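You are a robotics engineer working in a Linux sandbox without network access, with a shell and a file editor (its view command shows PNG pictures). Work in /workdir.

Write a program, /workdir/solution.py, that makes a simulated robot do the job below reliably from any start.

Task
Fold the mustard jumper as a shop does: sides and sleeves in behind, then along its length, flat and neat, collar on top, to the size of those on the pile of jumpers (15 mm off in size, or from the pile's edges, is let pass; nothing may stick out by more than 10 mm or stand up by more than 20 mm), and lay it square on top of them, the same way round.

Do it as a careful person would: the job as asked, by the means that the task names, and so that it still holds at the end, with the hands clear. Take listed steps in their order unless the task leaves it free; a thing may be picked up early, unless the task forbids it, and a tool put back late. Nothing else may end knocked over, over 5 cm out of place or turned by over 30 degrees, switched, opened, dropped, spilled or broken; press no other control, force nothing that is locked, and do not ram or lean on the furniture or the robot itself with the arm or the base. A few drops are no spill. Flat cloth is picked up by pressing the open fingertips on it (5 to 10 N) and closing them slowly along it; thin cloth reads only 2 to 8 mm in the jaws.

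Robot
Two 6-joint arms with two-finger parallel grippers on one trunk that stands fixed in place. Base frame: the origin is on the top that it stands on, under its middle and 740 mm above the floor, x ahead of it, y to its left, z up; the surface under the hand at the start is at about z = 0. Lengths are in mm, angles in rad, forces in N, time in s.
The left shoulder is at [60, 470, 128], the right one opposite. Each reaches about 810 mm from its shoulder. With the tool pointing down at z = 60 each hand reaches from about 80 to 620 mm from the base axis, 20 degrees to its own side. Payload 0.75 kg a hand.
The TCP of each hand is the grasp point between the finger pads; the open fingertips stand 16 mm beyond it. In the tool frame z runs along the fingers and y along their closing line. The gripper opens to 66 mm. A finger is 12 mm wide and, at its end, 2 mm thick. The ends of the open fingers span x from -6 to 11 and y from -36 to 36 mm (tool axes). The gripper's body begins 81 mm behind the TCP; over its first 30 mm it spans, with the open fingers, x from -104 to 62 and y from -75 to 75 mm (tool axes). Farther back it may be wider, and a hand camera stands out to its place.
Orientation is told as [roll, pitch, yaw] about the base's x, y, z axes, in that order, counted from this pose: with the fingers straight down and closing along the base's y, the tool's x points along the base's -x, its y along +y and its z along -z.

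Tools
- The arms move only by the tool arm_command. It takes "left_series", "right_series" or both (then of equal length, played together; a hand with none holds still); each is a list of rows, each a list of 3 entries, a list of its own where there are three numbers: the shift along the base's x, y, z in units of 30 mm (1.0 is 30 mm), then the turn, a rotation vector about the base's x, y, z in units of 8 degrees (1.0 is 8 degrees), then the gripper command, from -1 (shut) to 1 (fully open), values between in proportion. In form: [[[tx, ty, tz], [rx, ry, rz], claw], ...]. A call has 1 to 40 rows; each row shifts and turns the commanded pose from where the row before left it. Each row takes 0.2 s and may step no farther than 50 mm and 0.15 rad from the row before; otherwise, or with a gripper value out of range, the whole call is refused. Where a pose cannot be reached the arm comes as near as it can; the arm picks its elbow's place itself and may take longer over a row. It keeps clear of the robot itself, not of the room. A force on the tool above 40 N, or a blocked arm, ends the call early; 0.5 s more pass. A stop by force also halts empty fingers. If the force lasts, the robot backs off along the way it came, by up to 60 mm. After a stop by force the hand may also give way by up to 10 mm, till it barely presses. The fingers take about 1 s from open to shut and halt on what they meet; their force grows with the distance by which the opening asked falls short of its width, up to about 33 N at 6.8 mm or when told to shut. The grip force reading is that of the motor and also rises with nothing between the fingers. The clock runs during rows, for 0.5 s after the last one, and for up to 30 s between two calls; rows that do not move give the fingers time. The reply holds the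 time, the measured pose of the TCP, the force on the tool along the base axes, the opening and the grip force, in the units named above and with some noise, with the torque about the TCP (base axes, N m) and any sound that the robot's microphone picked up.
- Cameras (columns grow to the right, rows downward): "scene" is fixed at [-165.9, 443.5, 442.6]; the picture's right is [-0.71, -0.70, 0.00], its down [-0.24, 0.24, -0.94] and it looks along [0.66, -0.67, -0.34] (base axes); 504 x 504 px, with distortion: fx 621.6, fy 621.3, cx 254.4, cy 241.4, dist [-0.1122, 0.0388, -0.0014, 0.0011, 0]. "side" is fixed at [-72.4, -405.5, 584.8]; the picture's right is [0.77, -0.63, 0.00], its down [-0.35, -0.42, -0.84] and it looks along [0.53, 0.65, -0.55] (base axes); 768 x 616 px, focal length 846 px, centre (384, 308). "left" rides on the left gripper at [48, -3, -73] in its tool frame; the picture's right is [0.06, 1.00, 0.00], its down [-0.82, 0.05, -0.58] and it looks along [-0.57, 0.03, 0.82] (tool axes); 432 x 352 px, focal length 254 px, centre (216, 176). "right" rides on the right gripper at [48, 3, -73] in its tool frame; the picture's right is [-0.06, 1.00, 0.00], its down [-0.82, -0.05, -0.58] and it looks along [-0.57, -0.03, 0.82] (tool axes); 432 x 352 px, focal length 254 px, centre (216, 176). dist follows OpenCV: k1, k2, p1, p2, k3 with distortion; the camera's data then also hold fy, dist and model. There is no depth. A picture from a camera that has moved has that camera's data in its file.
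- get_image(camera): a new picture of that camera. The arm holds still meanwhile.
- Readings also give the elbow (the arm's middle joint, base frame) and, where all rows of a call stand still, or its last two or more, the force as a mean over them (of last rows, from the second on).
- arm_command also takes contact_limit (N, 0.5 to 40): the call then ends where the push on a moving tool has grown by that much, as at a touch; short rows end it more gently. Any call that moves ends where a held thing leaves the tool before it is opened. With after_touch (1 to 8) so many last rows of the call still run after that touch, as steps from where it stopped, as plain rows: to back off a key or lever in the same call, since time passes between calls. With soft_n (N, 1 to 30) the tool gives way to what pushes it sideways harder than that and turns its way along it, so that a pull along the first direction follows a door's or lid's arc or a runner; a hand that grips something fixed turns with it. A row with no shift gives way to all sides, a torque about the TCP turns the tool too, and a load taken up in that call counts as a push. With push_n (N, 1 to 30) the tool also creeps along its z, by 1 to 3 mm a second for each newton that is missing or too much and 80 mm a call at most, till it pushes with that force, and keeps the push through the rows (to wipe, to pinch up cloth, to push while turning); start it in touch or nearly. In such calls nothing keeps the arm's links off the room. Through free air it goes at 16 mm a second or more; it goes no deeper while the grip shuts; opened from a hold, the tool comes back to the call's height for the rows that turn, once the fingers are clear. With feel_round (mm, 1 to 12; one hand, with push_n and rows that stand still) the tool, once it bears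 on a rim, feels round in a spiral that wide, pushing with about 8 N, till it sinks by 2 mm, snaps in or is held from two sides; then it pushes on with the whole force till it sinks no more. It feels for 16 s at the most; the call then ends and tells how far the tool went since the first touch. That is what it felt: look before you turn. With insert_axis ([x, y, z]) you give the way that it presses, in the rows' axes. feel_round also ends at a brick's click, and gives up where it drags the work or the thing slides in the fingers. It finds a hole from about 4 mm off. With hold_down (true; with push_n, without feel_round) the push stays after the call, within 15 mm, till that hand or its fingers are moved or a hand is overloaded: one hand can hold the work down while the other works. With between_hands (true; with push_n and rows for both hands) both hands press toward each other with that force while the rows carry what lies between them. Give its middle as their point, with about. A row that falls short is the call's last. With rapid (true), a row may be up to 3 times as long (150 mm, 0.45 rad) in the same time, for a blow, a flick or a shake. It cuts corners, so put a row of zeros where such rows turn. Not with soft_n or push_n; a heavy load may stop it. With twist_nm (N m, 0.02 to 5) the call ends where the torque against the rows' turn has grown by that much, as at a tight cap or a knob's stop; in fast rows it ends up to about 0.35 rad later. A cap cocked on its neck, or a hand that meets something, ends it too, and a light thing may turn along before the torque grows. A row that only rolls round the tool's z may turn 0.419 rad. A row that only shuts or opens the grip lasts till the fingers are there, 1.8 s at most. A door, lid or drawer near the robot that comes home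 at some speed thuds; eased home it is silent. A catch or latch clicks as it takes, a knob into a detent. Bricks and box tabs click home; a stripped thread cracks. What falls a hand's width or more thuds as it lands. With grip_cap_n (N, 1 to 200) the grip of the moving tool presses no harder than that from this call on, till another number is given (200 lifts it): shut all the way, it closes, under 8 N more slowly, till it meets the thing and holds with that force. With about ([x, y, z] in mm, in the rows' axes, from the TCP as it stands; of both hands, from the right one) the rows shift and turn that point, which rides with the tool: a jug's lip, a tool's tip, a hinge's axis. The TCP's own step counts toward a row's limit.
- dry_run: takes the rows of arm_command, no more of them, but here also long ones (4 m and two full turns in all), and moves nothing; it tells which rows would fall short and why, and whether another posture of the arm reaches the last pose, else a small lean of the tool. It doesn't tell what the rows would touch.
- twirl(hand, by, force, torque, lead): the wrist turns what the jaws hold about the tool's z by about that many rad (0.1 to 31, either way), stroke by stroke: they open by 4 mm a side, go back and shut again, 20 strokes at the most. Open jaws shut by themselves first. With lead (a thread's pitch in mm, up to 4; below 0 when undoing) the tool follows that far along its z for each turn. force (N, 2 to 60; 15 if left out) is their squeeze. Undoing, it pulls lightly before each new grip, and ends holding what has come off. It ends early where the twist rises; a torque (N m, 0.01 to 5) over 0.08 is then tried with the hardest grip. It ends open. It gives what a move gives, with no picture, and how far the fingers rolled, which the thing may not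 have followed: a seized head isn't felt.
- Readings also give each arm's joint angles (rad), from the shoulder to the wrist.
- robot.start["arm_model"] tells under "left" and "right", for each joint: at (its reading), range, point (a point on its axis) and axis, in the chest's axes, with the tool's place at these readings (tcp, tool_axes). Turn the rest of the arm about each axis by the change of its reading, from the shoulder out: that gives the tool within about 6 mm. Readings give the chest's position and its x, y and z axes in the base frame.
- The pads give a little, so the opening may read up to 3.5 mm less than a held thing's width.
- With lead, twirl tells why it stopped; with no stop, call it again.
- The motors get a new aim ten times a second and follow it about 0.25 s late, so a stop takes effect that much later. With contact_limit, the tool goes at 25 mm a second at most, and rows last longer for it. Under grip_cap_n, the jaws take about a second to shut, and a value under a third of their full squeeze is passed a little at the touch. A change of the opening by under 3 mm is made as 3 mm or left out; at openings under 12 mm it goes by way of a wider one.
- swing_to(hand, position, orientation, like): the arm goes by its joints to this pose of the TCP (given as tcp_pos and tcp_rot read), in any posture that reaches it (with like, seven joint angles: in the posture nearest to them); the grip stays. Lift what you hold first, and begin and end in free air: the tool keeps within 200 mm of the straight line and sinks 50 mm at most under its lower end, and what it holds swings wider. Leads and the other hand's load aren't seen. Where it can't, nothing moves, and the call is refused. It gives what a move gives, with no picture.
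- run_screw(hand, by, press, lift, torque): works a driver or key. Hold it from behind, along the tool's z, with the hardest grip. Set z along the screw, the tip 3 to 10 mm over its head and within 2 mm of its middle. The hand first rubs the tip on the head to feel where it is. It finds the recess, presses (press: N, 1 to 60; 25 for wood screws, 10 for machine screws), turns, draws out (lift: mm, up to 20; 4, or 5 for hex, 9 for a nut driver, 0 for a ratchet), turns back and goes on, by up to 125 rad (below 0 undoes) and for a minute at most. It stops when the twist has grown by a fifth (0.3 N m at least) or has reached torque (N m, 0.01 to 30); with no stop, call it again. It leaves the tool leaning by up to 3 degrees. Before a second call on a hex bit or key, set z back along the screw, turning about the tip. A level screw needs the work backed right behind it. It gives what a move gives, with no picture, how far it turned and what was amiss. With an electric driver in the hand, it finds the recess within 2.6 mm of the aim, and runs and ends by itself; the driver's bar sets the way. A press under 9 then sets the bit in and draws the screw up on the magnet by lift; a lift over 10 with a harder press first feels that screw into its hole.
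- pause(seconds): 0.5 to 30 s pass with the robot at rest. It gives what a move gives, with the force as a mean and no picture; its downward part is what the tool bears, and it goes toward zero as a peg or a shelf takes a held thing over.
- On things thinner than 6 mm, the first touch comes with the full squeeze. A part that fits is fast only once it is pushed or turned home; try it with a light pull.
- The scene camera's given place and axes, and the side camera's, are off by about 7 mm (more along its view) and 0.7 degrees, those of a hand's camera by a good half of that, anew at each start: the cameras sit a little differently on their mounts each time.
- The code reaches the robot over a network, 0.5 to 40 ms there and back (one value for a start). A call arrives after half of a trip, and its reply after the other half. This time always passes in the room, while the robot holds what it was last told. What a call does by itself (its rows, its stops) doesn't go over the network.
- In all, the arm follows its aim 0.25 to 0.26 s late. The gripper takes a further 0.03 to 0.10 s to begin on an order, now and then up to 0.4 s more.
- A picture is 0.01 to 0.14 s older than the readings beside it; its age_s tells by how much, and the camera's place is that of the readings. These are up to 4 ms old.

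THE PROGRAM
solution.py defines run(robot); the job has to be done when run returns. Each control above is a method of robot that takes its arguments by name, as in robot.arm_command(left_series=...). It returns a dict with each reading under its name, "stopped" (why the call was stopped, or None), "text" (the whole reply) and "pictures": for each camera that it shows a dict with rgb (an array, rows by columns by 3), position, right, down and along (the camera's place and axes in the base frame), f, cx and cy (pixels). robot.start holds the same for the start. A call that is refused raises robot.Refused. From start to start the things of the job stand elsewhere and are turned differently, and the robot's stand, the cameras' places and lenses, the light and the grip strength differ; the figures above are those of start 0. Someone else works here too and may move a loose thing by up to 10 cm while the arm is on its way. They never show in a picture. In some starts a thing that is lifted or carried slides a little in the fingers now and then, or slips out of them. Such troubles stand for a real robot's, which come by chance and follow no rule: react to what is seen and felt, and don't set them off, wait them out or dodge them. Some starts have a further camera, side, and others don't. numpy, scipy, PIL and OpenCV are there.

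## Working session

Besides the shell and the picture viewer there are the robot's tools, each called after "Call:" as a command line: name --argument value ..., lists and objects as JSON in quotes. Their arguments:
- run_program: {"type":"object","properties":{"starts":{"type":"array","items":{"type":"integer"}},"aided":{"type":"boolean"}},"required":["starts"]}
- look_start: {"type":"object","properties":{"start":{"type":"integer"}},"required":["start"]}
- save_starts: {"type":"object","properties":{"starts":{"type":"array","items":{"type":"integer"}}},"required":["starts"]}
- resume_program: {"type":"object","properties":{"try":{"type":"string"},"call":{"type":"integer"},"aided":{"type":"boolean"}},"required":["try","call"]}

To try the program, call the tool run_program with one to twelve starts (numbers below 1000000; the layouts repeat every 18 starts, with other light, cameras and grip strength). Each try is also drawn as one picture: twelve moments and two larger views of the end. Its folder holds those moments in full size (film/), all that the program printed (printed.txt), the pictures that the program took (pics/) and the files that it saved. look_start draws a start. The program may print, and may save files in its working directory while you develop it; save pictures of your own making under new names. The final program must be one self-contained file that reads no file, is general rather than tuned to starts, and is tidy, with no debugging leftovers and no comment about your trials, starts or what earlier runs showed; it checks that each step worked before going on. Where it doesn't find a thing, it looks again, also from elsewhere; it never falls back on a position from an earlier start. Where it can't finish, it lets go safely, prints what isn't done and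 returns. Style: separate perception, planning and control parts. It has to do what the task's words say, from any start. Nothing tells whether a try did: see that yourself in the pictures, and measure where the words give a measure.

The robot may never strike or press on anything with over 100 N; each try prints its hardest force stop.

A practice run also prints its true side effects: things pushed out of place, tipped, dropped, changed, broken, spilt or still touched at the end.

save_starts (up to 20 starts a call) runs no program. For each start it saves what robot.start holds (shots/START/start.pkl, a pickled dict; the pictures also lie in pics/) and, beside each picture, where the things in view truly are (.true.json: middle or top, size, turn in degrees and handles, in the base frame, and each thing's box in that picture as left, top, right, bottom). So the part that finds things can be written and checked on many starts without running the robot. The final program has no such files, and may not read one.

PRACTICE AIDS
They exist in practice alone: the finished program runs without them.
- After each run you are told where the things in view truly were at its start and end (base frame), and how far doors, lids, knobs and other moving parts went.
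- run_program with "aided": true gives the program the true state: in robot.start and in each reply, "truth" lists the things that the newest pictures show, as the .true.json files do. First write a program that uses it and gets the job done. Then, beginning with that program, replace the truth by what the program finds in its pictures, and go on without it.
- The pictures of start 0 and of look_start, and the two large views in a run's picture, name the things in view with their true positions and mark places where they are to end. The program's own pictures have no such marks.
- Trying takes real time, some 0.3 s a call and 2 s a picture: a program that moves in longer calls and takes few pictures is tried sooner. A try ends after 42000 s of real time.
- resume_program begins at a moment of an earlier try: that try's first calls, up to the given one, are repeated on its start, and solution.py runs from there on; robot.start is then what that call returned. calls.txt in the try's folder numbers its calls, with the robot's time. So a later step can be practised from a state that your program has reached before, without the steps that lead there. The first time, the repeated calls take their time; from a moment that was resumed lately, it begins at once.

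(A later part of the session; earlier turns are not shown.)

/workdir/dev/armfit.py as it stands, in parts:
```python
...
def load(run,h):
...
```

```bash
cd /workdir/dev; cat wrap.py; cat exp.py; cat score2.py; cat build.sh; ls
```

```text
"""Development wrapper: logging, snapshots and checkpoints round fold.Job."""
import os,sys,time,pickle,traceback,shutil,numpy as np
import fold as F
np.set_printoptions(linewidth=220,suppress=True,precision=1)
S=dict(n=0,calls=0,t=0,truth=None,snap=True,step='')
def log(*a): print(*a,file=S['log'],flush=True)
def fr(f): return f'({f.x:.0f},{f.y:.0f},{f.heading:.1f})'
def bx(b): return f'{fr(b.frame)} {b.length:.0f}x{b.width:.0f} h{b.height:.0f}'
class Proxy:
    def __init__(s,robot): s.r=robot; s.start=robot.start; s.Refused=robot.Refused
    def arm_command(s,**k):
        S['calls']+=1; r=s.r.arm_command(**k); S['t']=r['t']
        for l in r['text'].split('\n'):
            if l and not l.startswith(('t:','left_','right_','chest','left joints','right joints','stopped in','stops so far','truth')): log('   TEXT',l[:200])
        return r
    def swing_to(s,**k):
        S['calls']+=1
        try: r=s.r.swing_to(**k)
        except s.Refused as e: log('   SWING refused',e); raise
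        S['t']=r['t']; log('   SWING',k['hand'],k['position'],r[k['hand']+'_tcp_pos'],r['stopped']); return r
    def get_image(s,camera):
        S['calls']+=1; r=s.r.get_image(camera=camera); S['truth']=r.get('truth'); S['pic']=r['pictures'][camera]; return r
def dump(tag,**d):
    if S['snap']: pickle.dump(dict(d,truth=S['truth']),open(f"{S['n']:03d}_{tag}.pkl",'wb')); S['n']+=1
def snap(robot,tag,cams=('side',)):
    if not S['snap']: return
    for c in cams:
        if c not in S['cams']: c='scene'
        robot.get_image(camera=c); dump(f'{tag}_{c}',pic=S['pic'])
def truth():
    o=[]
    for t in S['truth'] or []:
        if 'must' in t['name']: o.append(f"M neck{np.int_(t['neck']).tolist()} c{np.int_(t['centre']).tolist()} top{t['top_z']:.0f}")
        elif 'folded' in t['name']: o.append(f"{t['name'][7]}({t['centre'][0]:.0f},{t['centre'][1]:.0f},{t['yaw']-90:.0f})")
    return ' T:'+' '.join(o) if o else ''
def after(obj,name,fn):
    old=getattr(obj,name)
    def new(*a,**k):
        r=old(*a,**k); fn(r,*a,**k); return r
    setattr(obj,name,new)
def state(H,hs): return ' '.join(f"|{h[0]} {np.int_(a.tips).tolist()} e{np.round(a.tips-H.aim[h][:3]).astype(int).tolist()} F{a.support:.0f} g{a.gap:.1f}" for h in hs for a in [H.arms[h]])
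def patch():
    if S.get('patched'): return
    S['patched']=1
    def looked(v,H,hand):
        p=dict(S['pic']); p.update(position=v.position,right=v.axes[:,0],down=v.axes[:,1],along=v.axes[:,2]); S['last']=S.get('last',[])[-1:]+[p]
        dump(f"{S['step']}_{hand}",pic=p,raw=S['pic'],arm=pickle.dumps(v.arm))
    after(F.Hands,'look',looked)
    after(F.Hands,'press',lambda r,H,g,*a:log('  press',state(H,g)))
    after(F.Hands,'holding',lambda r,H,hs:log('  hold',state(H,hs)))
    after(F.Hands,'shove',lambda r,H,h,w:log('  shoved',w[1].round().tolist(),w[-2].round().tolist()))
    def moved(r,H,ways,step=45,**k):
        if step in(8,16,18): log('   slid',state(H,ways))
        if step==25 and S['step'] in S.get('snaplaid',()) and H.opening[next(iter(ways))]==0: snap(H.robot,S['step']+'_laid')
    after(F.Hands,'move',moved)
    def cmds(r,H,hand,wishes):
        a=H.arms[hand]; q=a.joints; worst=(3,)
        if max(a.stretch(w) for w in wishes)<600 and not os.environ.get('ALL'): return
        for w in wishes:
            R=F.rotation(H.trim[hand][3:])@a.leaned(w); t,A,q=a.command_for(w[:3]+H.trim[hand][:3],R,q); t,A=a.truly(t,A,q,a.errors)
            m=np.linalg.norm(t+A@F.FINGERTIPS-w[:3]-H.trim[hand][:3]); k=np.degrees(np.linalg.norm(F.turn_between(A,R)))
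            if m+k>worst[0]: worst=(m+k,round(m),round(k),w.round().tolist(),q.round(2).tolist())
        if len(worst)>1: log('   IK',S['step'],hand,*worst[1:])
    if os.environ.get('ALL'): after(F.Hands,'_commands',cmds)
    after(F,'mismatch',lambda r,*a:log(f'  mismatch {r:.3f}') if r>.01 else 0)
    after(F,'calibrate',lambda r,*a:log('  cal',fr(r[1]),*[f"{np.degrees(e[:9])} {e[9:12]}" for e in r[0].values()],truth()))
    after(F,'mustard_shape',lambda r,*a,**k:(log(f'  seen {r[1]:.2f}') if r[1]<.95 else 0))
    after(F,'align',lambda r,*a:log(f'  align {fr(r[0])} miss {r[1]:.1f}',truth()))
    after(F,'top_box',lambda r,*a:log('  top',r and bx(r),truth()))
    def bul(r,v,b,hw):
        P=b.frame.local(v.cast(v.edge(v.mustard),b.height)); P=P[np.abs(P).max(1)<140]; cut=lambda u:(lambda c:[int(c.min()),int(c.max())] if len(c) else [])(P[np.abs(P[:,0]-u)<5,1])
        log(f'  bulges {hw:.0f}',(r[:,1]<0).sum(),(r[:,1]>0).sum(),np.int_([P[:,1].min(),P[:,1].max()]),*[cut(u) for u in(-62,-35,0,35,62)])
    after(F,'bulges',bul)
    after(F,'far_end',lambda r,v,m,b:log(f'  far {r:.1f} of {b.length/2:.1f}'))
    after(F.Job,'survey',lambda r,J,c,hw,st,z:dump(f"{S['step']}_map",pics=S['last'],shape=r.points,z=z))
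    def spans(J,us,vs,f):
        def t(fn,x):
            try: return np.round(fn(f,x)).astype(int).tolist()
            except F.Setback: return [0,0]
        log('  across',*[t(J.shape.across,u) for u in us],'along',*[t(J.shape.along,v) for v in vs])
    def lj(r,J):
        if J.shape is not S.get('shape') and len(J.open_sides)<2: log('  frame',fr(J.frame),truth() if not J.open_sides else ''); spans(J,(45,80,130,200,280,345),(-50,0,50),J.frame)
        S['shape']=J.shape
    after(F.Job,'look_at_jumper',lj)
    def lp(r,J):
        if J.shape is not S.get('shape'): log('  packet',bx(J.packet),truth()); spans(J,(-65,0,60),(-70,-48,0,48,70),J.frame)
        S['shape']=J.shape
    after(F.Job,'look_at_packet',lp)
    old=F.Setback.__init__
    def init(s,*a): old(s,*a); log('  SETBACK',*a)
    F.Setback.__init__=init
def variant(): return int(os.getcwd().split('start')[-1].split('_')[0])
NAMES='cal pile sleeveL sleeveR side1 side2 length turn fetch lay pat square return clear'.split()
def run(robot,ck=None,until=None,snaps=True,hook=None):
    S['log']=open('log.txt','a'); S['snap']=snaps; patch(); T=time.time(); P=Proxy(robot); S['calls']=0
    if snaps: shutil.copy(F.__file__,'fold_copy.txt')
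    if ck:
        J,keep=pickle.load(open(ck,'rb')); S.update(keep); J.hands.robot=P; first=NAMES.index(ck.split('ck_')[-1][:-3])
    else: J=F.Job(P); first=0; S['cams']=list(robot.start['pictures'])
    steps=J.steps()+[('return',J.return_pile),('clear',J.clear_hands)]
    try:
        for name,(text,step) in list(zip(NAMES,steps))[first:]:
            if name==until: break
            if J.flaws and J.flaws[-1].startswith('could not') and name not in('return','clear') or name=='return' and not J.home: continue
            S['step']=name; log(f"== {name} call {S['calls']} t {S['t']:.0f} real {time.time()-T:.0f}")
            if snaps:
                J.hands.robot=None; pickle.dump((J,{k:S[k] for k in('n','calls','cams')}),open(f'ck_{name}.pk','wb')); J.hands.robot=P
            if hook: hook(J,name)
            J.attempt(text,step)
            if name not in('cal','pile','fetch'): snap(P,name+'_end')
        if until and snaps:
            log(f"== {until} call {S['calls']}"); J.hands.robot=None; pickle.dump((J,{k:S[k] for k in('n','calls','cams')}),open(f'ck_{until}.pk','wb')); J.hands.robot=P
    except Exception: log(traceback.format_exc())
    log('END',J.flaws,f"t {S['t']:.0f} real {time.time()-T:.0f}",truth())
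    return J
"""Hooks for experiments."""
import numpy as np, fold as F, wrap
def install(**k):
    for a,b in k.items(): assert hasattr(F,a),a; setattr(F,a,b)
def extra():
    def f(r,H,g,*a):
        wrap.snap(H.robot,wrap.S['step']+'_pat')
    wrap.after(F.Hands,'pat',f)
    wrap.after(F.Hands,'level',lambda r,H,hs:wrap.log('  level',wrap.state(H,hs)))
def measure(J,tag,below):
    H=J.hands; H.travel({'right':F.aside_pose('right',100)}); v,=J.look_down(below,J.pile_top+24+315,(0,))
    P=below.local(v.cast(v.edge(v.mustard),J.pile_top+22)); P=P[np.abs(P).max(1)<140]
    cut=lambda k,u:(lambda c:[int(c.min()),int(c.max())] if len(c) else [])(P[np.abs(P[:,k]-u)<5,1-k])
    wrap.log('  MEASURE',tag,*[cut(0,u) for u in(-62,-35,0,35,62)],'along',*[cut(1,u) for u in(-50,0,50)],wrap.truth())
    wrap.dump('m_'+tag,pic=wrap.S['pic']); wrap.snap(H.robot,'m_'+tag)
def tuck(J,f,u,half,z,pitch=10):
    H=J.hands; at=lambda v,z:{h:f.pose((u,s*v),J.pile_top+z,-s*90,pitch) for h,s in F.SIDE.items()}
    H.travel(at(128,60)); H.move(at(128,z),step=20); H.settle(F.HANDS); H.level({h:J.pile_top+z for h in F.HANDS})
    H.move(at(half,z),step=8); H.settle(F.HANDS,2); wrap.log('  tuck',wrap.state(H,F.HANDS)); wrap.snap(H.robot,'m_tuck')
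    H.move({h:[at(125,z)[h],at(130,70)[h]] for h in F.HANDS},step=20)
def watch():
    old=F.Hands.move
    def new(H,ways,step=45,**k):
        if step==25 and wrap.S['step']=='lay' and len(ways['left'])>10:
            for a,b in((0,3),(3,6),(6,8),(8,10),(10,12),(12,99)):
                old(H,{h:w[a:b] for h,w in ways.items()},step=step,**k); wrap.snap(H.robot,'w',('side','scene'))
        else: old(H,ways,step=step,**k)
    F.Hands.move=new
def tuck(J,f,us,half,z,pitch=10):
    H=J.hands; at=lambda u,v,z:{h:f.pose((u,s*v),J.pile_top+z,-s*90,pitch) for h,s in F.SIDE.items()}
    flat=lambda u,v:{h:F.raised(w,H.aim[h][2]) for h,w in at(u,v,0).items()}
    H.travel(at(us[0],140,60)); H.move(at(us[0],140,z),step=20)
    for u in us:
        H.move({h:[flat(u,130)[h],flat(u,113)[h]] for h in F.HANDS},step=20); H.settle(F.HANDS,3); H.level({h:J.pile_top+z for h in F.HANDS}); wrap.log('  tuck0',wrap.state(H,F.HANDS))
        H.move(flat(u,half),step=8); wrap.log('  tuck',wrap.state(H,F.HANDS),[f.local(H.arms[h].tips[:2]).round() for h in F.HANDS]); wrap.snap(H.robot,'m_tuck')
        H.move(flat(u,130),step=20)
    H.move(at(u,135,70),step=25)
"""score2.py RUNS -> extents of the laid jumper against the top slab, from a plain run's pictures."""
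import sys,glob,json,numpy as np,cv2,fold as F
class NoArm:
    joints=None; read_axes=np.eye(3); read_tcp=np.zeros(3); errors=np.zeros(15)
    def truly(s,p,a,j,e): return p,a
def view(f):
    d=json.load(open(f[:-4]+'.json')); d['rgb']=cv2.imread(f)[:,:,::-1].copy(); v=F.View(d,NoArm()); v.rgb=cv2.resize(d['rgb'],None,fx=2,fy=2,interpolation=cv2.INTER_CUBIC); v.name=f; return v
ims=[]; o=[]
for run in sorted(sum((glob.glob(f'/workdir/runs/{r}'+('' if 'start' in r else '_start*')) for r in sys.argv[1].split(',')),[]),key=lambda x:int(x.split('start')[-1])):
    name=run.split('start')[-1]; bare=laid=None
    for f in sorted(glob.glob(run+'/pics/*_left.png'))[14:]:
        d=json.load(open(f[:-4]+'.json')); x,y,z=d['position']
        if not(z>340 and 90<y<235 and d['along'][2]<-.85): continue
        v=view(f); g=F.table_grid(v.position[:2],45,3); vis=v.from_above(~v.hidden,g,70)>0
        if (v.from_above(v.of_hue(110),g,70)>0)[vis].mean()>.8: bare=v; laid=None
        elif bare and abs(z-bare.position[2]-27)<14 and np.linalg.norm(v.position[:2]-bare.position[:2])<30 and (v.from_above(v.mustard,g,92)>0)[vis].mean()>.6: laid=v
    if not laid: print(name,'-'); continue
    # level the camera: the slab's outline gives place and scale
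    b=F.top_box([bare],lambda v:v.of_hue(110),F.Box(F.Frame(*bare.position[:2],-15),0,0,65)); k=np.array([b.length/171,b.width/166]); f=b.frame
    G=f.world(F.table_grid(np.zeros(2),125,.5)[::-1,::-1]*k); v=laid; z=92
    P=f.local(v.cast(v.edge(v.mustard),z))/k; P=P[np.abs(P).max(1)<135]
    med=lambda a,s:np.median(s*P[(s*P[:,a]>50)&(np.abs(P[:,1-a])<65),a])
    md=[med(0,-1),med(0,1),med(1,-1),med(1,1)]; ext=[-P[:,0].min(),P[:,0].max(),-P[:,1].min(),P[:,1].max()]
    box=F.fit_box(lambda z:P,F.Box(F.Frame(0,0,0),0,0,0)); prof=[np.ptp(P[np.abs(P[:,0]-u)<5,1]) for u in(-62,-35,0,35,62)]; o.append(md+ext+prof)
    print(name,'near/far/right/left median',np.int_(np.round(md)).tolist(),'max',np.int_(np.round(ext)).tolist(),f'size {md[0]+md[1]:.0f}x{md[2]+md[3]:.0f} ({ext[0]+ext[1]:.0f}x{ext[2]+ext[3]:.0f}) turn {box.frame.heading:.1f} slab {b.length:.0f}x{b.width:.0f} W',np.int_(prof).tolist())
    im=np.dstack([v.from_above(v.rgb[...,c],G,z) for c in range(3)]).copy()
    for h,col in((92,(255,255,255)),(102,(255,0,0)),(77,(0,0,255))):
        a,bb=int(249-2*h),int(249+2*h); cv2.rectangle(im,(a,a),(bb,bb),col,1)
    im=cv2.resize(im,(350,350),interpolation=cv2.INTER_AREA); cv2.putText(im,name,(4,18),0,.6,(255,0,255),2); ims.append(im)
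print('mean',np.mean(o,0).round(1),'sd',np.std(o,0).round(1))
while len(ims)%6: ims.append(ims[0]*0)
cv2.imwrite('/tmp/s.png',np.vstack([np.hstack(ims[i:i+6]) for i in range(0,len(ims),6)])[:,:,::-1])
#!/bin/bash
cat /workdir/dev/src/[a-e]_*.py > /workdir/dev/fold.py
__pycache__
armfit.py
bite.py
build.sh
caltest.py
camerr.py
core.py
corners.py
exp.py
fold.py
fold_027.txt
fold_032.txt
kin.py
lay2.py
layers.py
layouts.pk
lean.py
lib0.py
look.py
mock.py
moves.py
outline.py
piletest.py
score.py
score2.py
score_032.png
score_035.png
sheet.py
skew.py
slabs.py
src
summ.py
tips.py
util.py
widths.py
widths2.py
wrap.py
```

```bash
cd /workdir/runs; for s in 147 151 153; do echo "#### $s"; sed -n '/== pile/,/== sleeveL/p' 035_start$s/log.txt | grep -E "press|top" | cut -c1-200;  sed -n '/== square/,/== return/p' 035_start$s/log.txt | cut -c1-220; done
```

```text
#### 147
  top (465,525,-1.0) 176x169 h60  T:M neck[184, 0, 2] c[367, 0, 2] top10 b(468,532,1) r(464,530,2) g(469,526,-1)
  top (465,523,-0.0) 172x168 h66  T:M neck[184, 0, 2] c[367, 0, 2] top10 b(468,532,1) r(464,530,2) g(469,526,-1)
  press |l [465, 523, 70] e[1, 1, 13] F10 g65.9
  top (465,523,-0.3) 171x167 h68  T:M neck[184, 0, 2] c[367, 0, 2] top10 b(468,532,1) r(464,530,2) g(469,526,-1)
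== square call 317 t 381 real 6479
  top (350,167,-22.1) 180x185 h93  T:M neck[264, 200, 71] c[375, 162, 91] top115 b(357,171,-23) r(355,174,-22) g(360,167,-24)
  bulges 95 5 18 [-97 100] [-92, 98] [-94, 99] [-93, 95] [-91, 92] [-90, 89]
  level |l [393, 273, 82] e[-1, -1, 6] F2 g66.0 |r [300, 59, 80] e[-1, 0, -1] F-1 g66.0
   slid |l [378, 247, 80] e[-5, 1, 4] F0 g65.9 |r [313, 87, 80] e[-1, -1, -1] F1 g66.0
  level |l [363, 287, 80] e[-2, -1, -9] F-2 g66.0 |r [269, 73, 79] e[-2, 0, -2] F-0 g66.0
   slid |l [352, 260, 84] e[0, 1, -6] F-2 g66.0 |r [283, 99, 79] e[0, -2, -2] F-1 g66.0
  top (350,166,-23.5) 181x179 h93  T:M neck[263, 200, 71] c[375, 162, 91] top115 b(357,171,-23) r(355,174,-22) g(360,167,-24)
  bulges 95 2 11 [-96  98] [-90, 96] [-92, 97] [-90, 89] [-89, 87] [-90, 87]
  level |l [397, 273, 81] e[2, -2, 7] F1 g66.0 |r [301, 60, 79] e[0, 1, -2] F-2 g66.0
   slid |l [381, 244, 78] e[0, 1, 3] F3 g66.0 |r [315, 94, 79] e[0, 2, -2] F1 g66.0
  level |l [363, 287, 80] e[-2, -1, -9] F-2 g66.0 |r [272, 75, 81] e[2, 2, -3] F-2 g66.0
   slid |l [349, 256, 84] e[-1, 1, -5] F-1 g66.0 |r [285, 106, 81] e[0, 2, -3] F-0 g66.0
  top (333,143,-19.2) 183x174 h93  T:M neck[243, 164, 72] c[357, 136, 91] top116 b(338,143,-18) r(355,174,-22) g(359,167,-24)
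  bulges 95 21 0 [-122   65] [64, 65] [59, 61] [59, 59] [60, 60] [58, 60]
== return call 353 t 440 real 6803
#### 151
  top (449,563,15.2) 173x167 h60  T:M neck[223, -63, 2] c[406, -65, 2] top10 b(449,564,17) r(446,550,18) g(453,546,15)
  top (449,563,15.6) 171x167 h63  T:M neck[223, -63, 2] c[406, -65, 2] top10 b(449,564,17) r(446,550,18) g(453,546,15)
  press |l [455, 564, 68] e[6, 1, 10] F9 g66.0
  top (449,563,16.0) 169x165 h66  T:M neck[223, -63, 2] c[406, -65, 2] top10 b(447,563,17) r(444,550,18) g(451,546,15)
== square call 304 t 362 real 5845
  top (352,162,-18.8) 172x183 h91  T:M neck[265, 179, 80] c[370, 150, 91] top118 b(348,167,-23) r(346,171,-21) g(350,163,-24)
  bulges 95 28 0 [-101   93] [-100, 90] [-101, 93] [-95, 90] [-92, 88] [-91, 89]
  mismatch 0.019
  level |l [392, 274, 80] e[-1, 0, 7] F1 g66.0 |r [300, 61, 77] e[0, 1, -2] F-1 g65.7
   slid |l [385, 261, 77] e[-1, 1, 4] F0 g66.0 |r [311, 89, 77] e[-1, 0, -2] F1 g65.7
  level |l [360, 287, 78] e[-3, -1, -5] F-1 g66.0 |r [269, 75, 78] e[-1, 2, -5] F-2 g65.7
   slid |l [352, 274, 78] e[-4, 1, -5] F-0 g66.0 |r [279, 103, 78] e[-3, 1, -4] F-0 g65.4
  top (356,168,-22.5) 173x180 h91  T:M neck[270, 190, 79] c[374, 155, 91] top118 b(353,173,-26) r(346,171,-21) g(350,163,-24)
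  bulges 95 0 22 [-90  99] [-89, 99] [-90, 98] [-85, 96] [-85, 93] [-86, 92]
  mismatch 0.020
  level |l [391, 274, 80] e[-1, -1, 5] F2 g66.0 |r [300, 62, 77] e[0, 2, -5] F-2 g65.7
   slid |l [376, 246, 76] e[-3, 4, 2] F0 g66.0 |r [307, 76, 80] e[0, 1, -3] F-2 g65.7
  level |l [357, 289, 79] e[-5, 2, -8] F-2 g66.0 |r [270, 76, 78] e[1, 3, -5] F0 g65.7
   slid |l [344, 259, 82] e[-5, 3, -5] F-1 g66.0 |r [277, 93, 80] e[1, 4, -3] F2 g65.7
  top (355,164,-21.2) 173x176 h91  T:M neck[270, 188, 79] c[373, 152, 91] top118 b(352,171,-26) r(346,170,-21) g(350,163,-24)
  bulges 95 0 0 [-92  91] [-91, 91] [-92, 89] [-87, 86] [-86, 86] [-88, 90]
  bulges 100 0 0 [-92  91] [-91, 91] [-92, 89] [-87, 86] [-86, 86] [-88, 90]
== return call 338 t 419 real 6216
#### 153
  top (290,556,6.4) 174x169 h60  T:M neck[134, 0, 2] c[317, 0, 2] top10 b(299,556,7) r(295,545,8) g(302,543,5)
  top (292,555,6.3) 169x165 h70  T:M neck[134, 0, 2] c[317, 0, 2] top10 b(299,556,7) r(295,545,8) g(302,543,5)
  press |l [291, 555, 72] e[0, 0, 12] F10 g65.8
  top (291,555,6.8) 170x165 h69  T:M neck[134, 0, 2] c[317, 0, 2] top10 b(298,556,7) r(295,545,8) g(302,543,6)
== square call 305 t 338 real 5997
  top (317,155,-9.9) 169x184 h94  T:M neck[242, 191, 84] c[341, 150, 91] top118 b(308,157,-11) r(302,158,-10) g(307,152,-13)
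  bulges 94 29 0 [-104   93] [-104, 83] [-100, 91] [-96, 92] [-87, 90] [-86, 90]
  mismatch 0.025
  level |l [329, 269, 82] e[4, -3, 10] F1 g66.0 |r [281, 45, 83] e[1, 1, 0] F-2 g65.8
   slid |l [321, 257, 78] e[-1, 1, 5] F-0 g66.0 |r [287, 74, 83] e[1, 0, 0] F-1 g65.7
  level |l [293, 277, 83] e[0, -2, 0] F0 g66.0 |r [248, 51, 83] e[0, 1, 0] F-1 g65.8
   slid |l [287, 266, 85] e[-3, 3, 2] F-2 g66.0 |r [254, 82, 82] e[1, 1, -1] F-1 g65.8
  top (317,156,-10.7) 170x180 h94  T:M neck[241, 189, 84] c[341, 149, 91] top118 b(308,157,-11) r(302,158,-10) g(307,152,-13)
  bulges 94 12 0 [-103   92] [-88, 85] [-97, 91] [-89, 92] [-86, 89] [-88, 89]
  mismatch 0.036
  level |l [327, 272, 85] e[2, -1, 9] F2 g66.0 |r [281, 45, 81] e[1, 1, -2] F-2 g65.8
   slid |l [320, 260, 80] e[-2, 3, 5] F-0 g66.0 |r [288, 77, 82] e[1, -1, -1] F-0 g65.7
  level |l [292, 280, 84] e[0, 1, 1] F-1 g66.0 |r [249, 51, 81] e[1, 1, -2] F-2 g65.8
   slid |l [288, 266, 88] e[-1, 3, 5] F-1 g66.0 |r [255, 86, 81] e[1, 1, -1] F0 g65.8
  top (317,155,-10.8) 170x179 h94  T:M neck[241, 189, 84] c[340, 148, 91] top119 b(308,157,-11) r(302,158,-10) g(307,152,-13)
  bulges 94 14 0 [-103   91] [-88, 84] [-97, 90] [-90, 90] [-86, 88] [-89, 88]
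  mismatch 0.036
  level |l [324, 271, 85] e[-1, -1, 5] F1 g66.0 |r [279, 46, 81] e[-1, 2, -2] F0 g65.8
   slid |l [319, 257, 83] e[-4, 0, 4] F-0 g66.0 |r [287, 84, 82] e[0, 2, -1] F-1 g65.7
  level |l [291, 278, 83] e[-2, -1, 1] F0 g66.0 |r [248, 53, 82] e[0, 2, -1] F-1 g65.8
   slid |l [288, 266, 87] e[-1, 3, 4] F2 g66.0 |r [258, 88, 80] e[3, 0, -3] F-1 g65.7
  top (316,154,-10.9) 171x178 h94  T:M neck[241, 188, 84] c[341, 148, 91] top118 b(308,157,-11) r(302,158,-10) g(307,152,-13)
== return call 352 t 418 real 6616
```

```bash
cd /workdir/runs; sed -n '/== return/,$p' 035_start155/log.txt | cut -c1-260; ls 035_start155 | tail -20
```

```text
== return call 349 t 402 real 6330
  top (357,165,-22.6) 174x179 h96  T:M neck[274, 191, 80] c[383, 159, 91] top116 b(355,171,-22) r(353,174,-21) g(357,167,-23)
  press |l [305, 44, 1] e[0, 3, 8] F6 g65.9
   slid |l [331, 106, 2] e[-2, -1, -1] F8 g65.9
   slid |l [350, 145, 3] e[-1, -3, 0] F7 g65.9
   slid |l [369, 185, 4] e[0, -4, 1] F8 g65.9
   slid |l [387, 226, 4] e[0, -4, 2] F8 g65.9
   slid |l [403, 268, 5] e[0, -3, 4] F11 g65.9
   slid |l [418, 311, 5] e[0, -2, 6] F12 g65.9
   slid |l [432, 353, 5] e[1, -4, 8] F16 g65.9
   slid |l [443, 398, 6] e[3, -3, 10] F17 g65.9
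   slid |l [448, 432, 6] e[2, -14, 12] F20 g65.9
   SWING left [462.2, 432.2, 22.3] [462.2, 431.9, 22.3] None
  SETBACK a move was stopped: stopped in row 3 (left hand): the force on the tool passed its limit at 41 N (the readings are from after the stop); the commanded pose is now the measured one
  top None  T:M neck[366, 523, 80] c[477, 548, 91] top116 b(447,545,8)
  SETBACK the top of the pile is not in view
  top None  T:M neck[366, 523, 80] c[477, 548, 91] top116 b(447,545,8)
  SETBACK the top of the pile is not in view
  top None  T:M neck[366, 523, 80] c[477, 548, 91] top116 b(447,545,8)
  SETBACK the top of the pile is not in view
== clear call 383 t 440 real 6725
END ['could not return: the top of the pile is not in view'] t 445 real 6728  T:M neck[366, 523, 80] c[477, 548, 91] top116 b(447,545,8) r(444,533,9) g(449,536,5)
ck_clear.pk
ck_fetch.pk
ck_lay.pk
ck_length.pk
ck_pat.pk
ck_pile.pk
ck_return.pk
ck_side1.pk
ck_side2.pk
ck_sleeveL.pk
ck_sleeveR.pk
ck_square.pk
ck_turn.pk
film
film.png
fold_copy.txt
log.txt
pics
printed.txt
solution.py
```

View /workdir/dev/score_035.png

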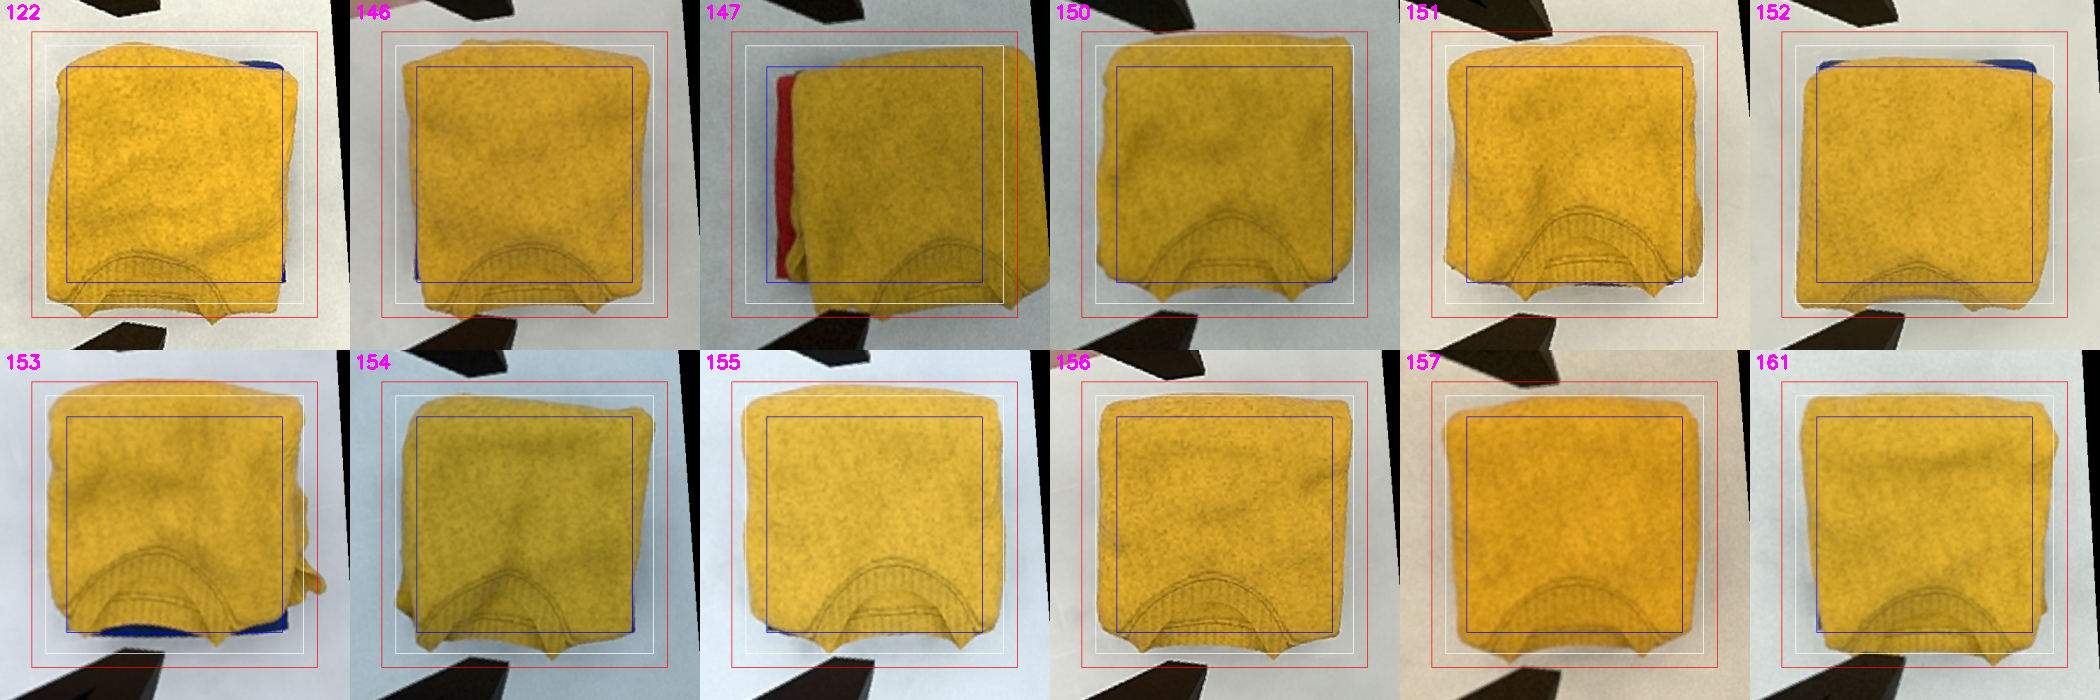

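```bash
cd /workdir; ls shots | head -30; python3 -c "
import json,glob
f=sorted(glob.glob('shots/0/pics/*side*.true.json')+glob.glob('shots/0/*side*.true.json'))[0]
print(json.dumps(json.load(open(f)),indent=0)[:3000].replace('\n',' '))"; for s in 122 146 147 150 151 152 153 154 155 156 157 161; do echo "## $s"; grep -E "bulges" runs/035_start$s/log.txt | cut -c1-120; done
```

```text
0
1
10
11
12
13
14
15
16
17
2
3
4
5
6
7
8
9
{ "time_s": 0.0, "things": [ { "name": "mustard jumper", "centre": [ 367.0, 0.0, 2.0 ], "corners": [ [ 468.0, 354.0, 2.0 ], [ 282.0, 247.0, 1.0 ], [ 282.0, -247.0, 1.0 ], [ 468.0, -354.0, 2.0 ] ], "top_z": 10.0, "own_corners": [ [ 468.0, 353.0, 6.0 ], [ 468.0, -353.0, 6.0 ], [ 225.0, -164.0, 1.0 ], [ 225.0, 164.0, 1.0 ] ], "lies_open": 1.0, "neck": [ 184.0, 0.0, 2.0 ], "box": [ 253, 290, 662, 616 ] } ] }
## 122
  bulges 95 0 0 [-88  92] [-79, 92] [-81, 91] [-82, 88] [-86, 83] [-88, 84]
  bulges 100 0 0 [-88  92] [-79, 92] [-81, 91] [-82, 88] [-86, 83] [-88, 84]
## 146
  bulges 95 0 0 [-90  86] [-84, 77] [-84, 77] [-84, 81] [-87, 80] [-90, 85]
  bulges 100 0 0 [-90  86] [-84, 77] [-84, 77] [-84, 81] [-87, 80] [-90, 85]
## 147
  bulges 95 5 18 [-97 100] [-92, 98] [-94, 99] [-93, 95] [-91, 92] [-90, 89]
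  bulges 95 2 11 [-96  98] [-90, 96] [-92, 97] [-90, 89] [-89, 87] [-90, 87]
  bulges 95 21 0 [-122   65] [64, 65] [59, 61] [59, 59] [60, 60] [58, 60]
## 150
  bulges 95 38 0 [-99  92] [-92, 92] [-98, 90] [-99, 91] [-97, 85] [-95, 83]
  bulges 95 6 0 [-95  91] [-89, 91] [-94, 90] [-94, 91] [-92, 85] [-89, 83]
  bulges 95 0 0 [-94  92] [-90, 92] [-93, 90] [-93, 91] [-92, 85] [-90, 83]
  bulges 100 0 0 [-94  92] [-90, 92] [-93, 90] [-93, 91] [-92, 85] [-90, 83]
## 151
  bulges 95 28 0 [-101   93] [-100, 90] [-101, 93] [-95, 90] [-92, 88] [-91, 89]
  bulges 95 0 22 [-90  99] [-89, 99] [-90, 98] [-85, 96] [-85, 93] [-86, 92]
  bulges 95 0 0 [-92  91] [-91, 91] [-92, 89] [-87, 86] [-86, 86] [-88, 90]
  bulges 100 0 0 [-92  91] [-91, 91] [-92, 89] [-87, 86] [-86, 86] [-88, 90]
## 152
  bulges 95 0 6 [-92  96] [-86, 95] [-89, 93] [-90, 90] [-91, 88] [-92, 86]
  bulges 95 0 0 [-92  93] [-87, 91] [-89, 89] [-91, 87] [-92, 85] [-92, 84]
  bulges 100 0 0 [-92  93] [-87, 91] [-89, 89] [-91, 87] [-92, 85] [-92, 84]
## 153
  bulges 94 29 0 [-104   93] [-104, 83] [-100, 91] [-96, 92] [-87, 90] [-86, 90]
  bulges 94 12 0 [-103   92] [-88, 85] [-97, 91] [-89, 92] [-86, 89] [-88, 89]
  bulges 94 14 0 [-103   91] [-88, 84] [-97, 90] [-90, 90] [-86, 88] [-89, 88]
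## 154
  bulges 94 0 28 [-93 101] [-78, 98] [-79, 101] [-84, 97] [-88, 92] [-91, 86]
  bulges 94 0 7 [-93  99] [-78, 99] [-80, 92] [-84, 90] [-88, 88] [-92, 85]
  bulges 94 0 0 [-93  90] [-78, 89] [-80, 86] [-84, 85] [-88, 85] [-92, 84]
  bulges 99 0 0 [-93  90] [-78, 89] [-80, 86] [-84, 85] [-88, 85] [-92, 84]
## 155
  bulges 95 9 0 [-95  93] [-92, 87] [-93, 89] [-95, 91] [-94, 89] [-92, 93]
  bulges 95 0 0 [-91  93] [-87, 87] [-90, 89] [-90, 90] [-89, 90] [-90, 93]
  bulges 100 0 0 [-91  93] [-87, 87] [-90, 89] [-90, 90] [-89, 90] [-90, 93]
## 156
  bulges 95 0 0 [-91  90] [-83, 90] [-85, 89] [-86, 88] [-88, 88] [-91, 88]
  bulges 100 0 0 [-91  90] [-83, 90] [-85, 89] [-86, 88] [-88, 88] [-91, 88]
## 157
  bulges 93 0 0 [-88  91] [-83, 82] [-85, 85] [-88, 86] [-87, 87] [-87, 91]
  bulges 98 0 0 [-88  91] [-83, 82] [-85, 85] [-88, 86] [-87, 87] [-87, 91]
## 161
  bulges 95 0 0 [-94  87] [-87, 77] [-84, 81] [-86, 84] [-89, 85] [-94, 87]
  bulges 100 0 0 [-94  87] [-87, 77] [-84, 81] [-86, 84] [-89, 85] [-94, 87]
```

```bash
cd /workdir; ls runs/035_start147 | grep -E "square|pat|lay" ; cat dev/sheet.py; cat dev/slabs.py | head -40
```

```text
018_pile_pat_side.pkl
079_lay_left.pkl
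080_lay_left.pkl
081_lay_right.pkl
082_lay_left.pkl
083_lay_right.pkl
084_lay_map.pkl
085_lay_left.pkl
086_lay_right.pkl
087_lay_end_side.pkl
088_pat_pat_side.pkl
089_pat_pat_side.pkl
090_pat_end_side.pkl
091_square_left.pkl
092_square_left.pkl
093_square_right.pkl
094_square_left.pkl
095_square_left.pkl
096_square_right.pkl
097_square_left.pkl
098_square_end_side.pkl
ck_lay.pk
ck_pat.pk
ck_square.pk
"""sheet.py RUNS PATTERNS COLS WIDTH -> /tmp/s.png"""
import sys,glob,pickle,cv2,numpy as np,os
from util import project
runs=[]
for r in sys.argv[1].split(','): runs+=sorted(glob.glob(r if r[0]=='/' else f'/workdir/runs/{r}'+('' if 'start' in r else '_*')),key=lambda x:int(x.split('start')[-1]))
pat=sys.argv[2]; cols=int(sys.argv[3]); W=int(sys.argv[4])//cols; H=int(W*float(os.environ.get('A',.85))); ims=[]
def top(pics,lo,hi,z):
    X,Y=np.meshgrid(np.arange(hi[0],lo[0],-1.),np.arange(hi[1],lo[1],-1.),indexing='ij'); col=np.zeros(X.shape+(3,),np.uint8); best=np.full(X.shape,1e9)
    for p in pics:
        uv=np.nan_to_num(project(p,np.stack([X,Y,X*0+z],-1)),nan=-10).astype(np.float32)-.5; c=cv2.remap(p['rgb'],uv[...,0],uv[...,1],cv2.INTER_CUBIC)
        d=np.hypot(X-p['position'][0],Y-p['position'][1])+1000*(cv2.dilate((c.max(2)<45).astype(np.uint8),np.ones((9,9)))>0); k=d<best; best[k]=d[k]; col[k]=c[k]
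    col[((X.round()%50==0)&(Y.round()%6==0))|((Y.round()%50==0)&(X.round()%6==0))]=0
    return col
for run in runs:
  fs=[]
  for p in pat.split(','):
    p,_,k=p.partition('@'); g=sorted(glob.glob(f'{run}/*_{p}.pkl')); fs+=g if not k else g[int(k):][:1] or [None]
  for f in fs:
    if f is None: ims.append(np.zeros((H,W,3),np.uint8)); continue
    d=pickle.load(open(f,'rb'))
    if 'pics' in d:
        C=d['shape']; lo,hi=C.min(0)-20,C.max(0)+20; im=top(d['pics'],lo,hi,d['z']); I=(hi-C[::4]).astype(int); im[I[:,0],I[:,1]]=(0,0,255)
    else:
        im=d['pic']['rgb']
        if not os.environ.get('FULL'):
            h=cv2.cvtColor(im,cv2.COLOR_RGB2HSV); m=((h[...,0]>16)&(h[...,0]<32)&(h[...,1]>150)&(h[...,2]>70)).astype(np.uint8)
            n,l,st,_=cv2.connectedComponentsWithStats(m); k=[i for i in range(1,n) if st[i,4]>.25*st[1:,4].max()]
            if k: x,y,w,hh=cv2.boundingRect(np.isin(l,k).astype(np.uint8)); im=im[max(0,y-25):y+hh+30,max(0,x-25):x+w+25]
    k=min(W/im.shape[1],H/im.shape[0]); im=cv2.resize(im,None,fx=k,fy=k,interpolation=cv2.INTER_AREA if k<1 else cv2.INTER_CUBIC)
    c=np.zeros((H,W,3),np.uint8); c[:im.shape[0],:im.shape[1]]=im[:H,:W]
    cv2.putText(c,run.split('start')[-1]+' '+os.path.basename(f)[:-4],(2,H-4),0,.42,(255,0,255),1); ims.append(c)
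while len(ims)%cols: ims.append(np.zeros((H,W,3),np.uint8))
cv2.imwrite('/tmp/s.png',np.vstack([np.hstack(ims[i:i+cols]) for i in range(0,len(ims),cols)])[:,:,::-1])
import sys,glob,re,numpy as np,fold as F
for run in sorted(glob.glob(f'/workdir/runs/{sys.argv[1]}_start*'),key=lambda x:int(x.split('start')[-1])):
    L=open(run+'/log.txt').read(); o=[]; last=None
    for part in L.split('== ')[1:]:
        for m in re.findall(r' b\((.*?)\) r\((.*?)\) g\((.*?)\)',part):
            b,r,g=[F.Frame(*map(float,x.split(','))) for x in m]
            k=np.r_[g.local(b.origin),g.local(r.origin),b.heading-g.heading,g.x,g.y,g.heading]
            if last is None or np.abs(k-last).max()>3: o.append(f"{part.split()[0][:3]} g({g.x:.0f},{g.y:.0f},{g.heading:.0f}) b{np.int_(np.round(k[:2])).tolist()} r{np.int_(np.round(k[2:4])).tolist()}".replace(', ',',')); last=k
    print(run.split('start')[-1],' | '.join(o[:6]))
```

```bash
cd /workdir/dev; python3 -c "
import pickle
d=pickle.load(open('../runs/035_start147/090_pat_end_side.pkl','rb'))
for t in d['truth']: print(t)
"; python3 sheet.py 035_start147,035_start153 'pat_end*,square_left,square_right,square_end*' 6 2000
```

```text
{'name': 'mustard jumper', 'centre': [375.0, 162.0, 91.0], 'corners': [[312.0, 286.0, 85.0], [245.0, 116.0, 81.0], [407.0, 65.0, 95.0], [464.0, 208.0, 94.0]], 'top_z': 115.0, 'own_corners': [[435.0, 172.0, 92.0], [413.0, 108.0, 93.0], [313.0, 232.0, 83.0], [301.0, 169.0, 84.0]], 'lies_open': 0.25, 'neck': [264.0, 200.0, 71.0]}
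{'name': 'folded blue jumper', 'centre': [357.0, 171.0, 64.0], 'size': [184.0, 183.0, 26.0], 'yaw': 67.0, 'tilt': 0, 'foot_top_z': [51.0, 77.0]}
{'name': 'folded red jumper', 'centre': [355.0, 174.0, 38.0], 'size': [184.0, 183.0, 26.0], 'yaw': 68.0, 'tilt': 0, 'foot_top_z': [25.0, 52.0]}
{'name': 'folded green jumper', 'centre': [360.0, 167.0, 13.0], 'size': [184.0, 183.0, 26.0], 'yaw': 66.0, 'tilt': 0, 'foot_top_z': [-1.0, 27.0]}
```

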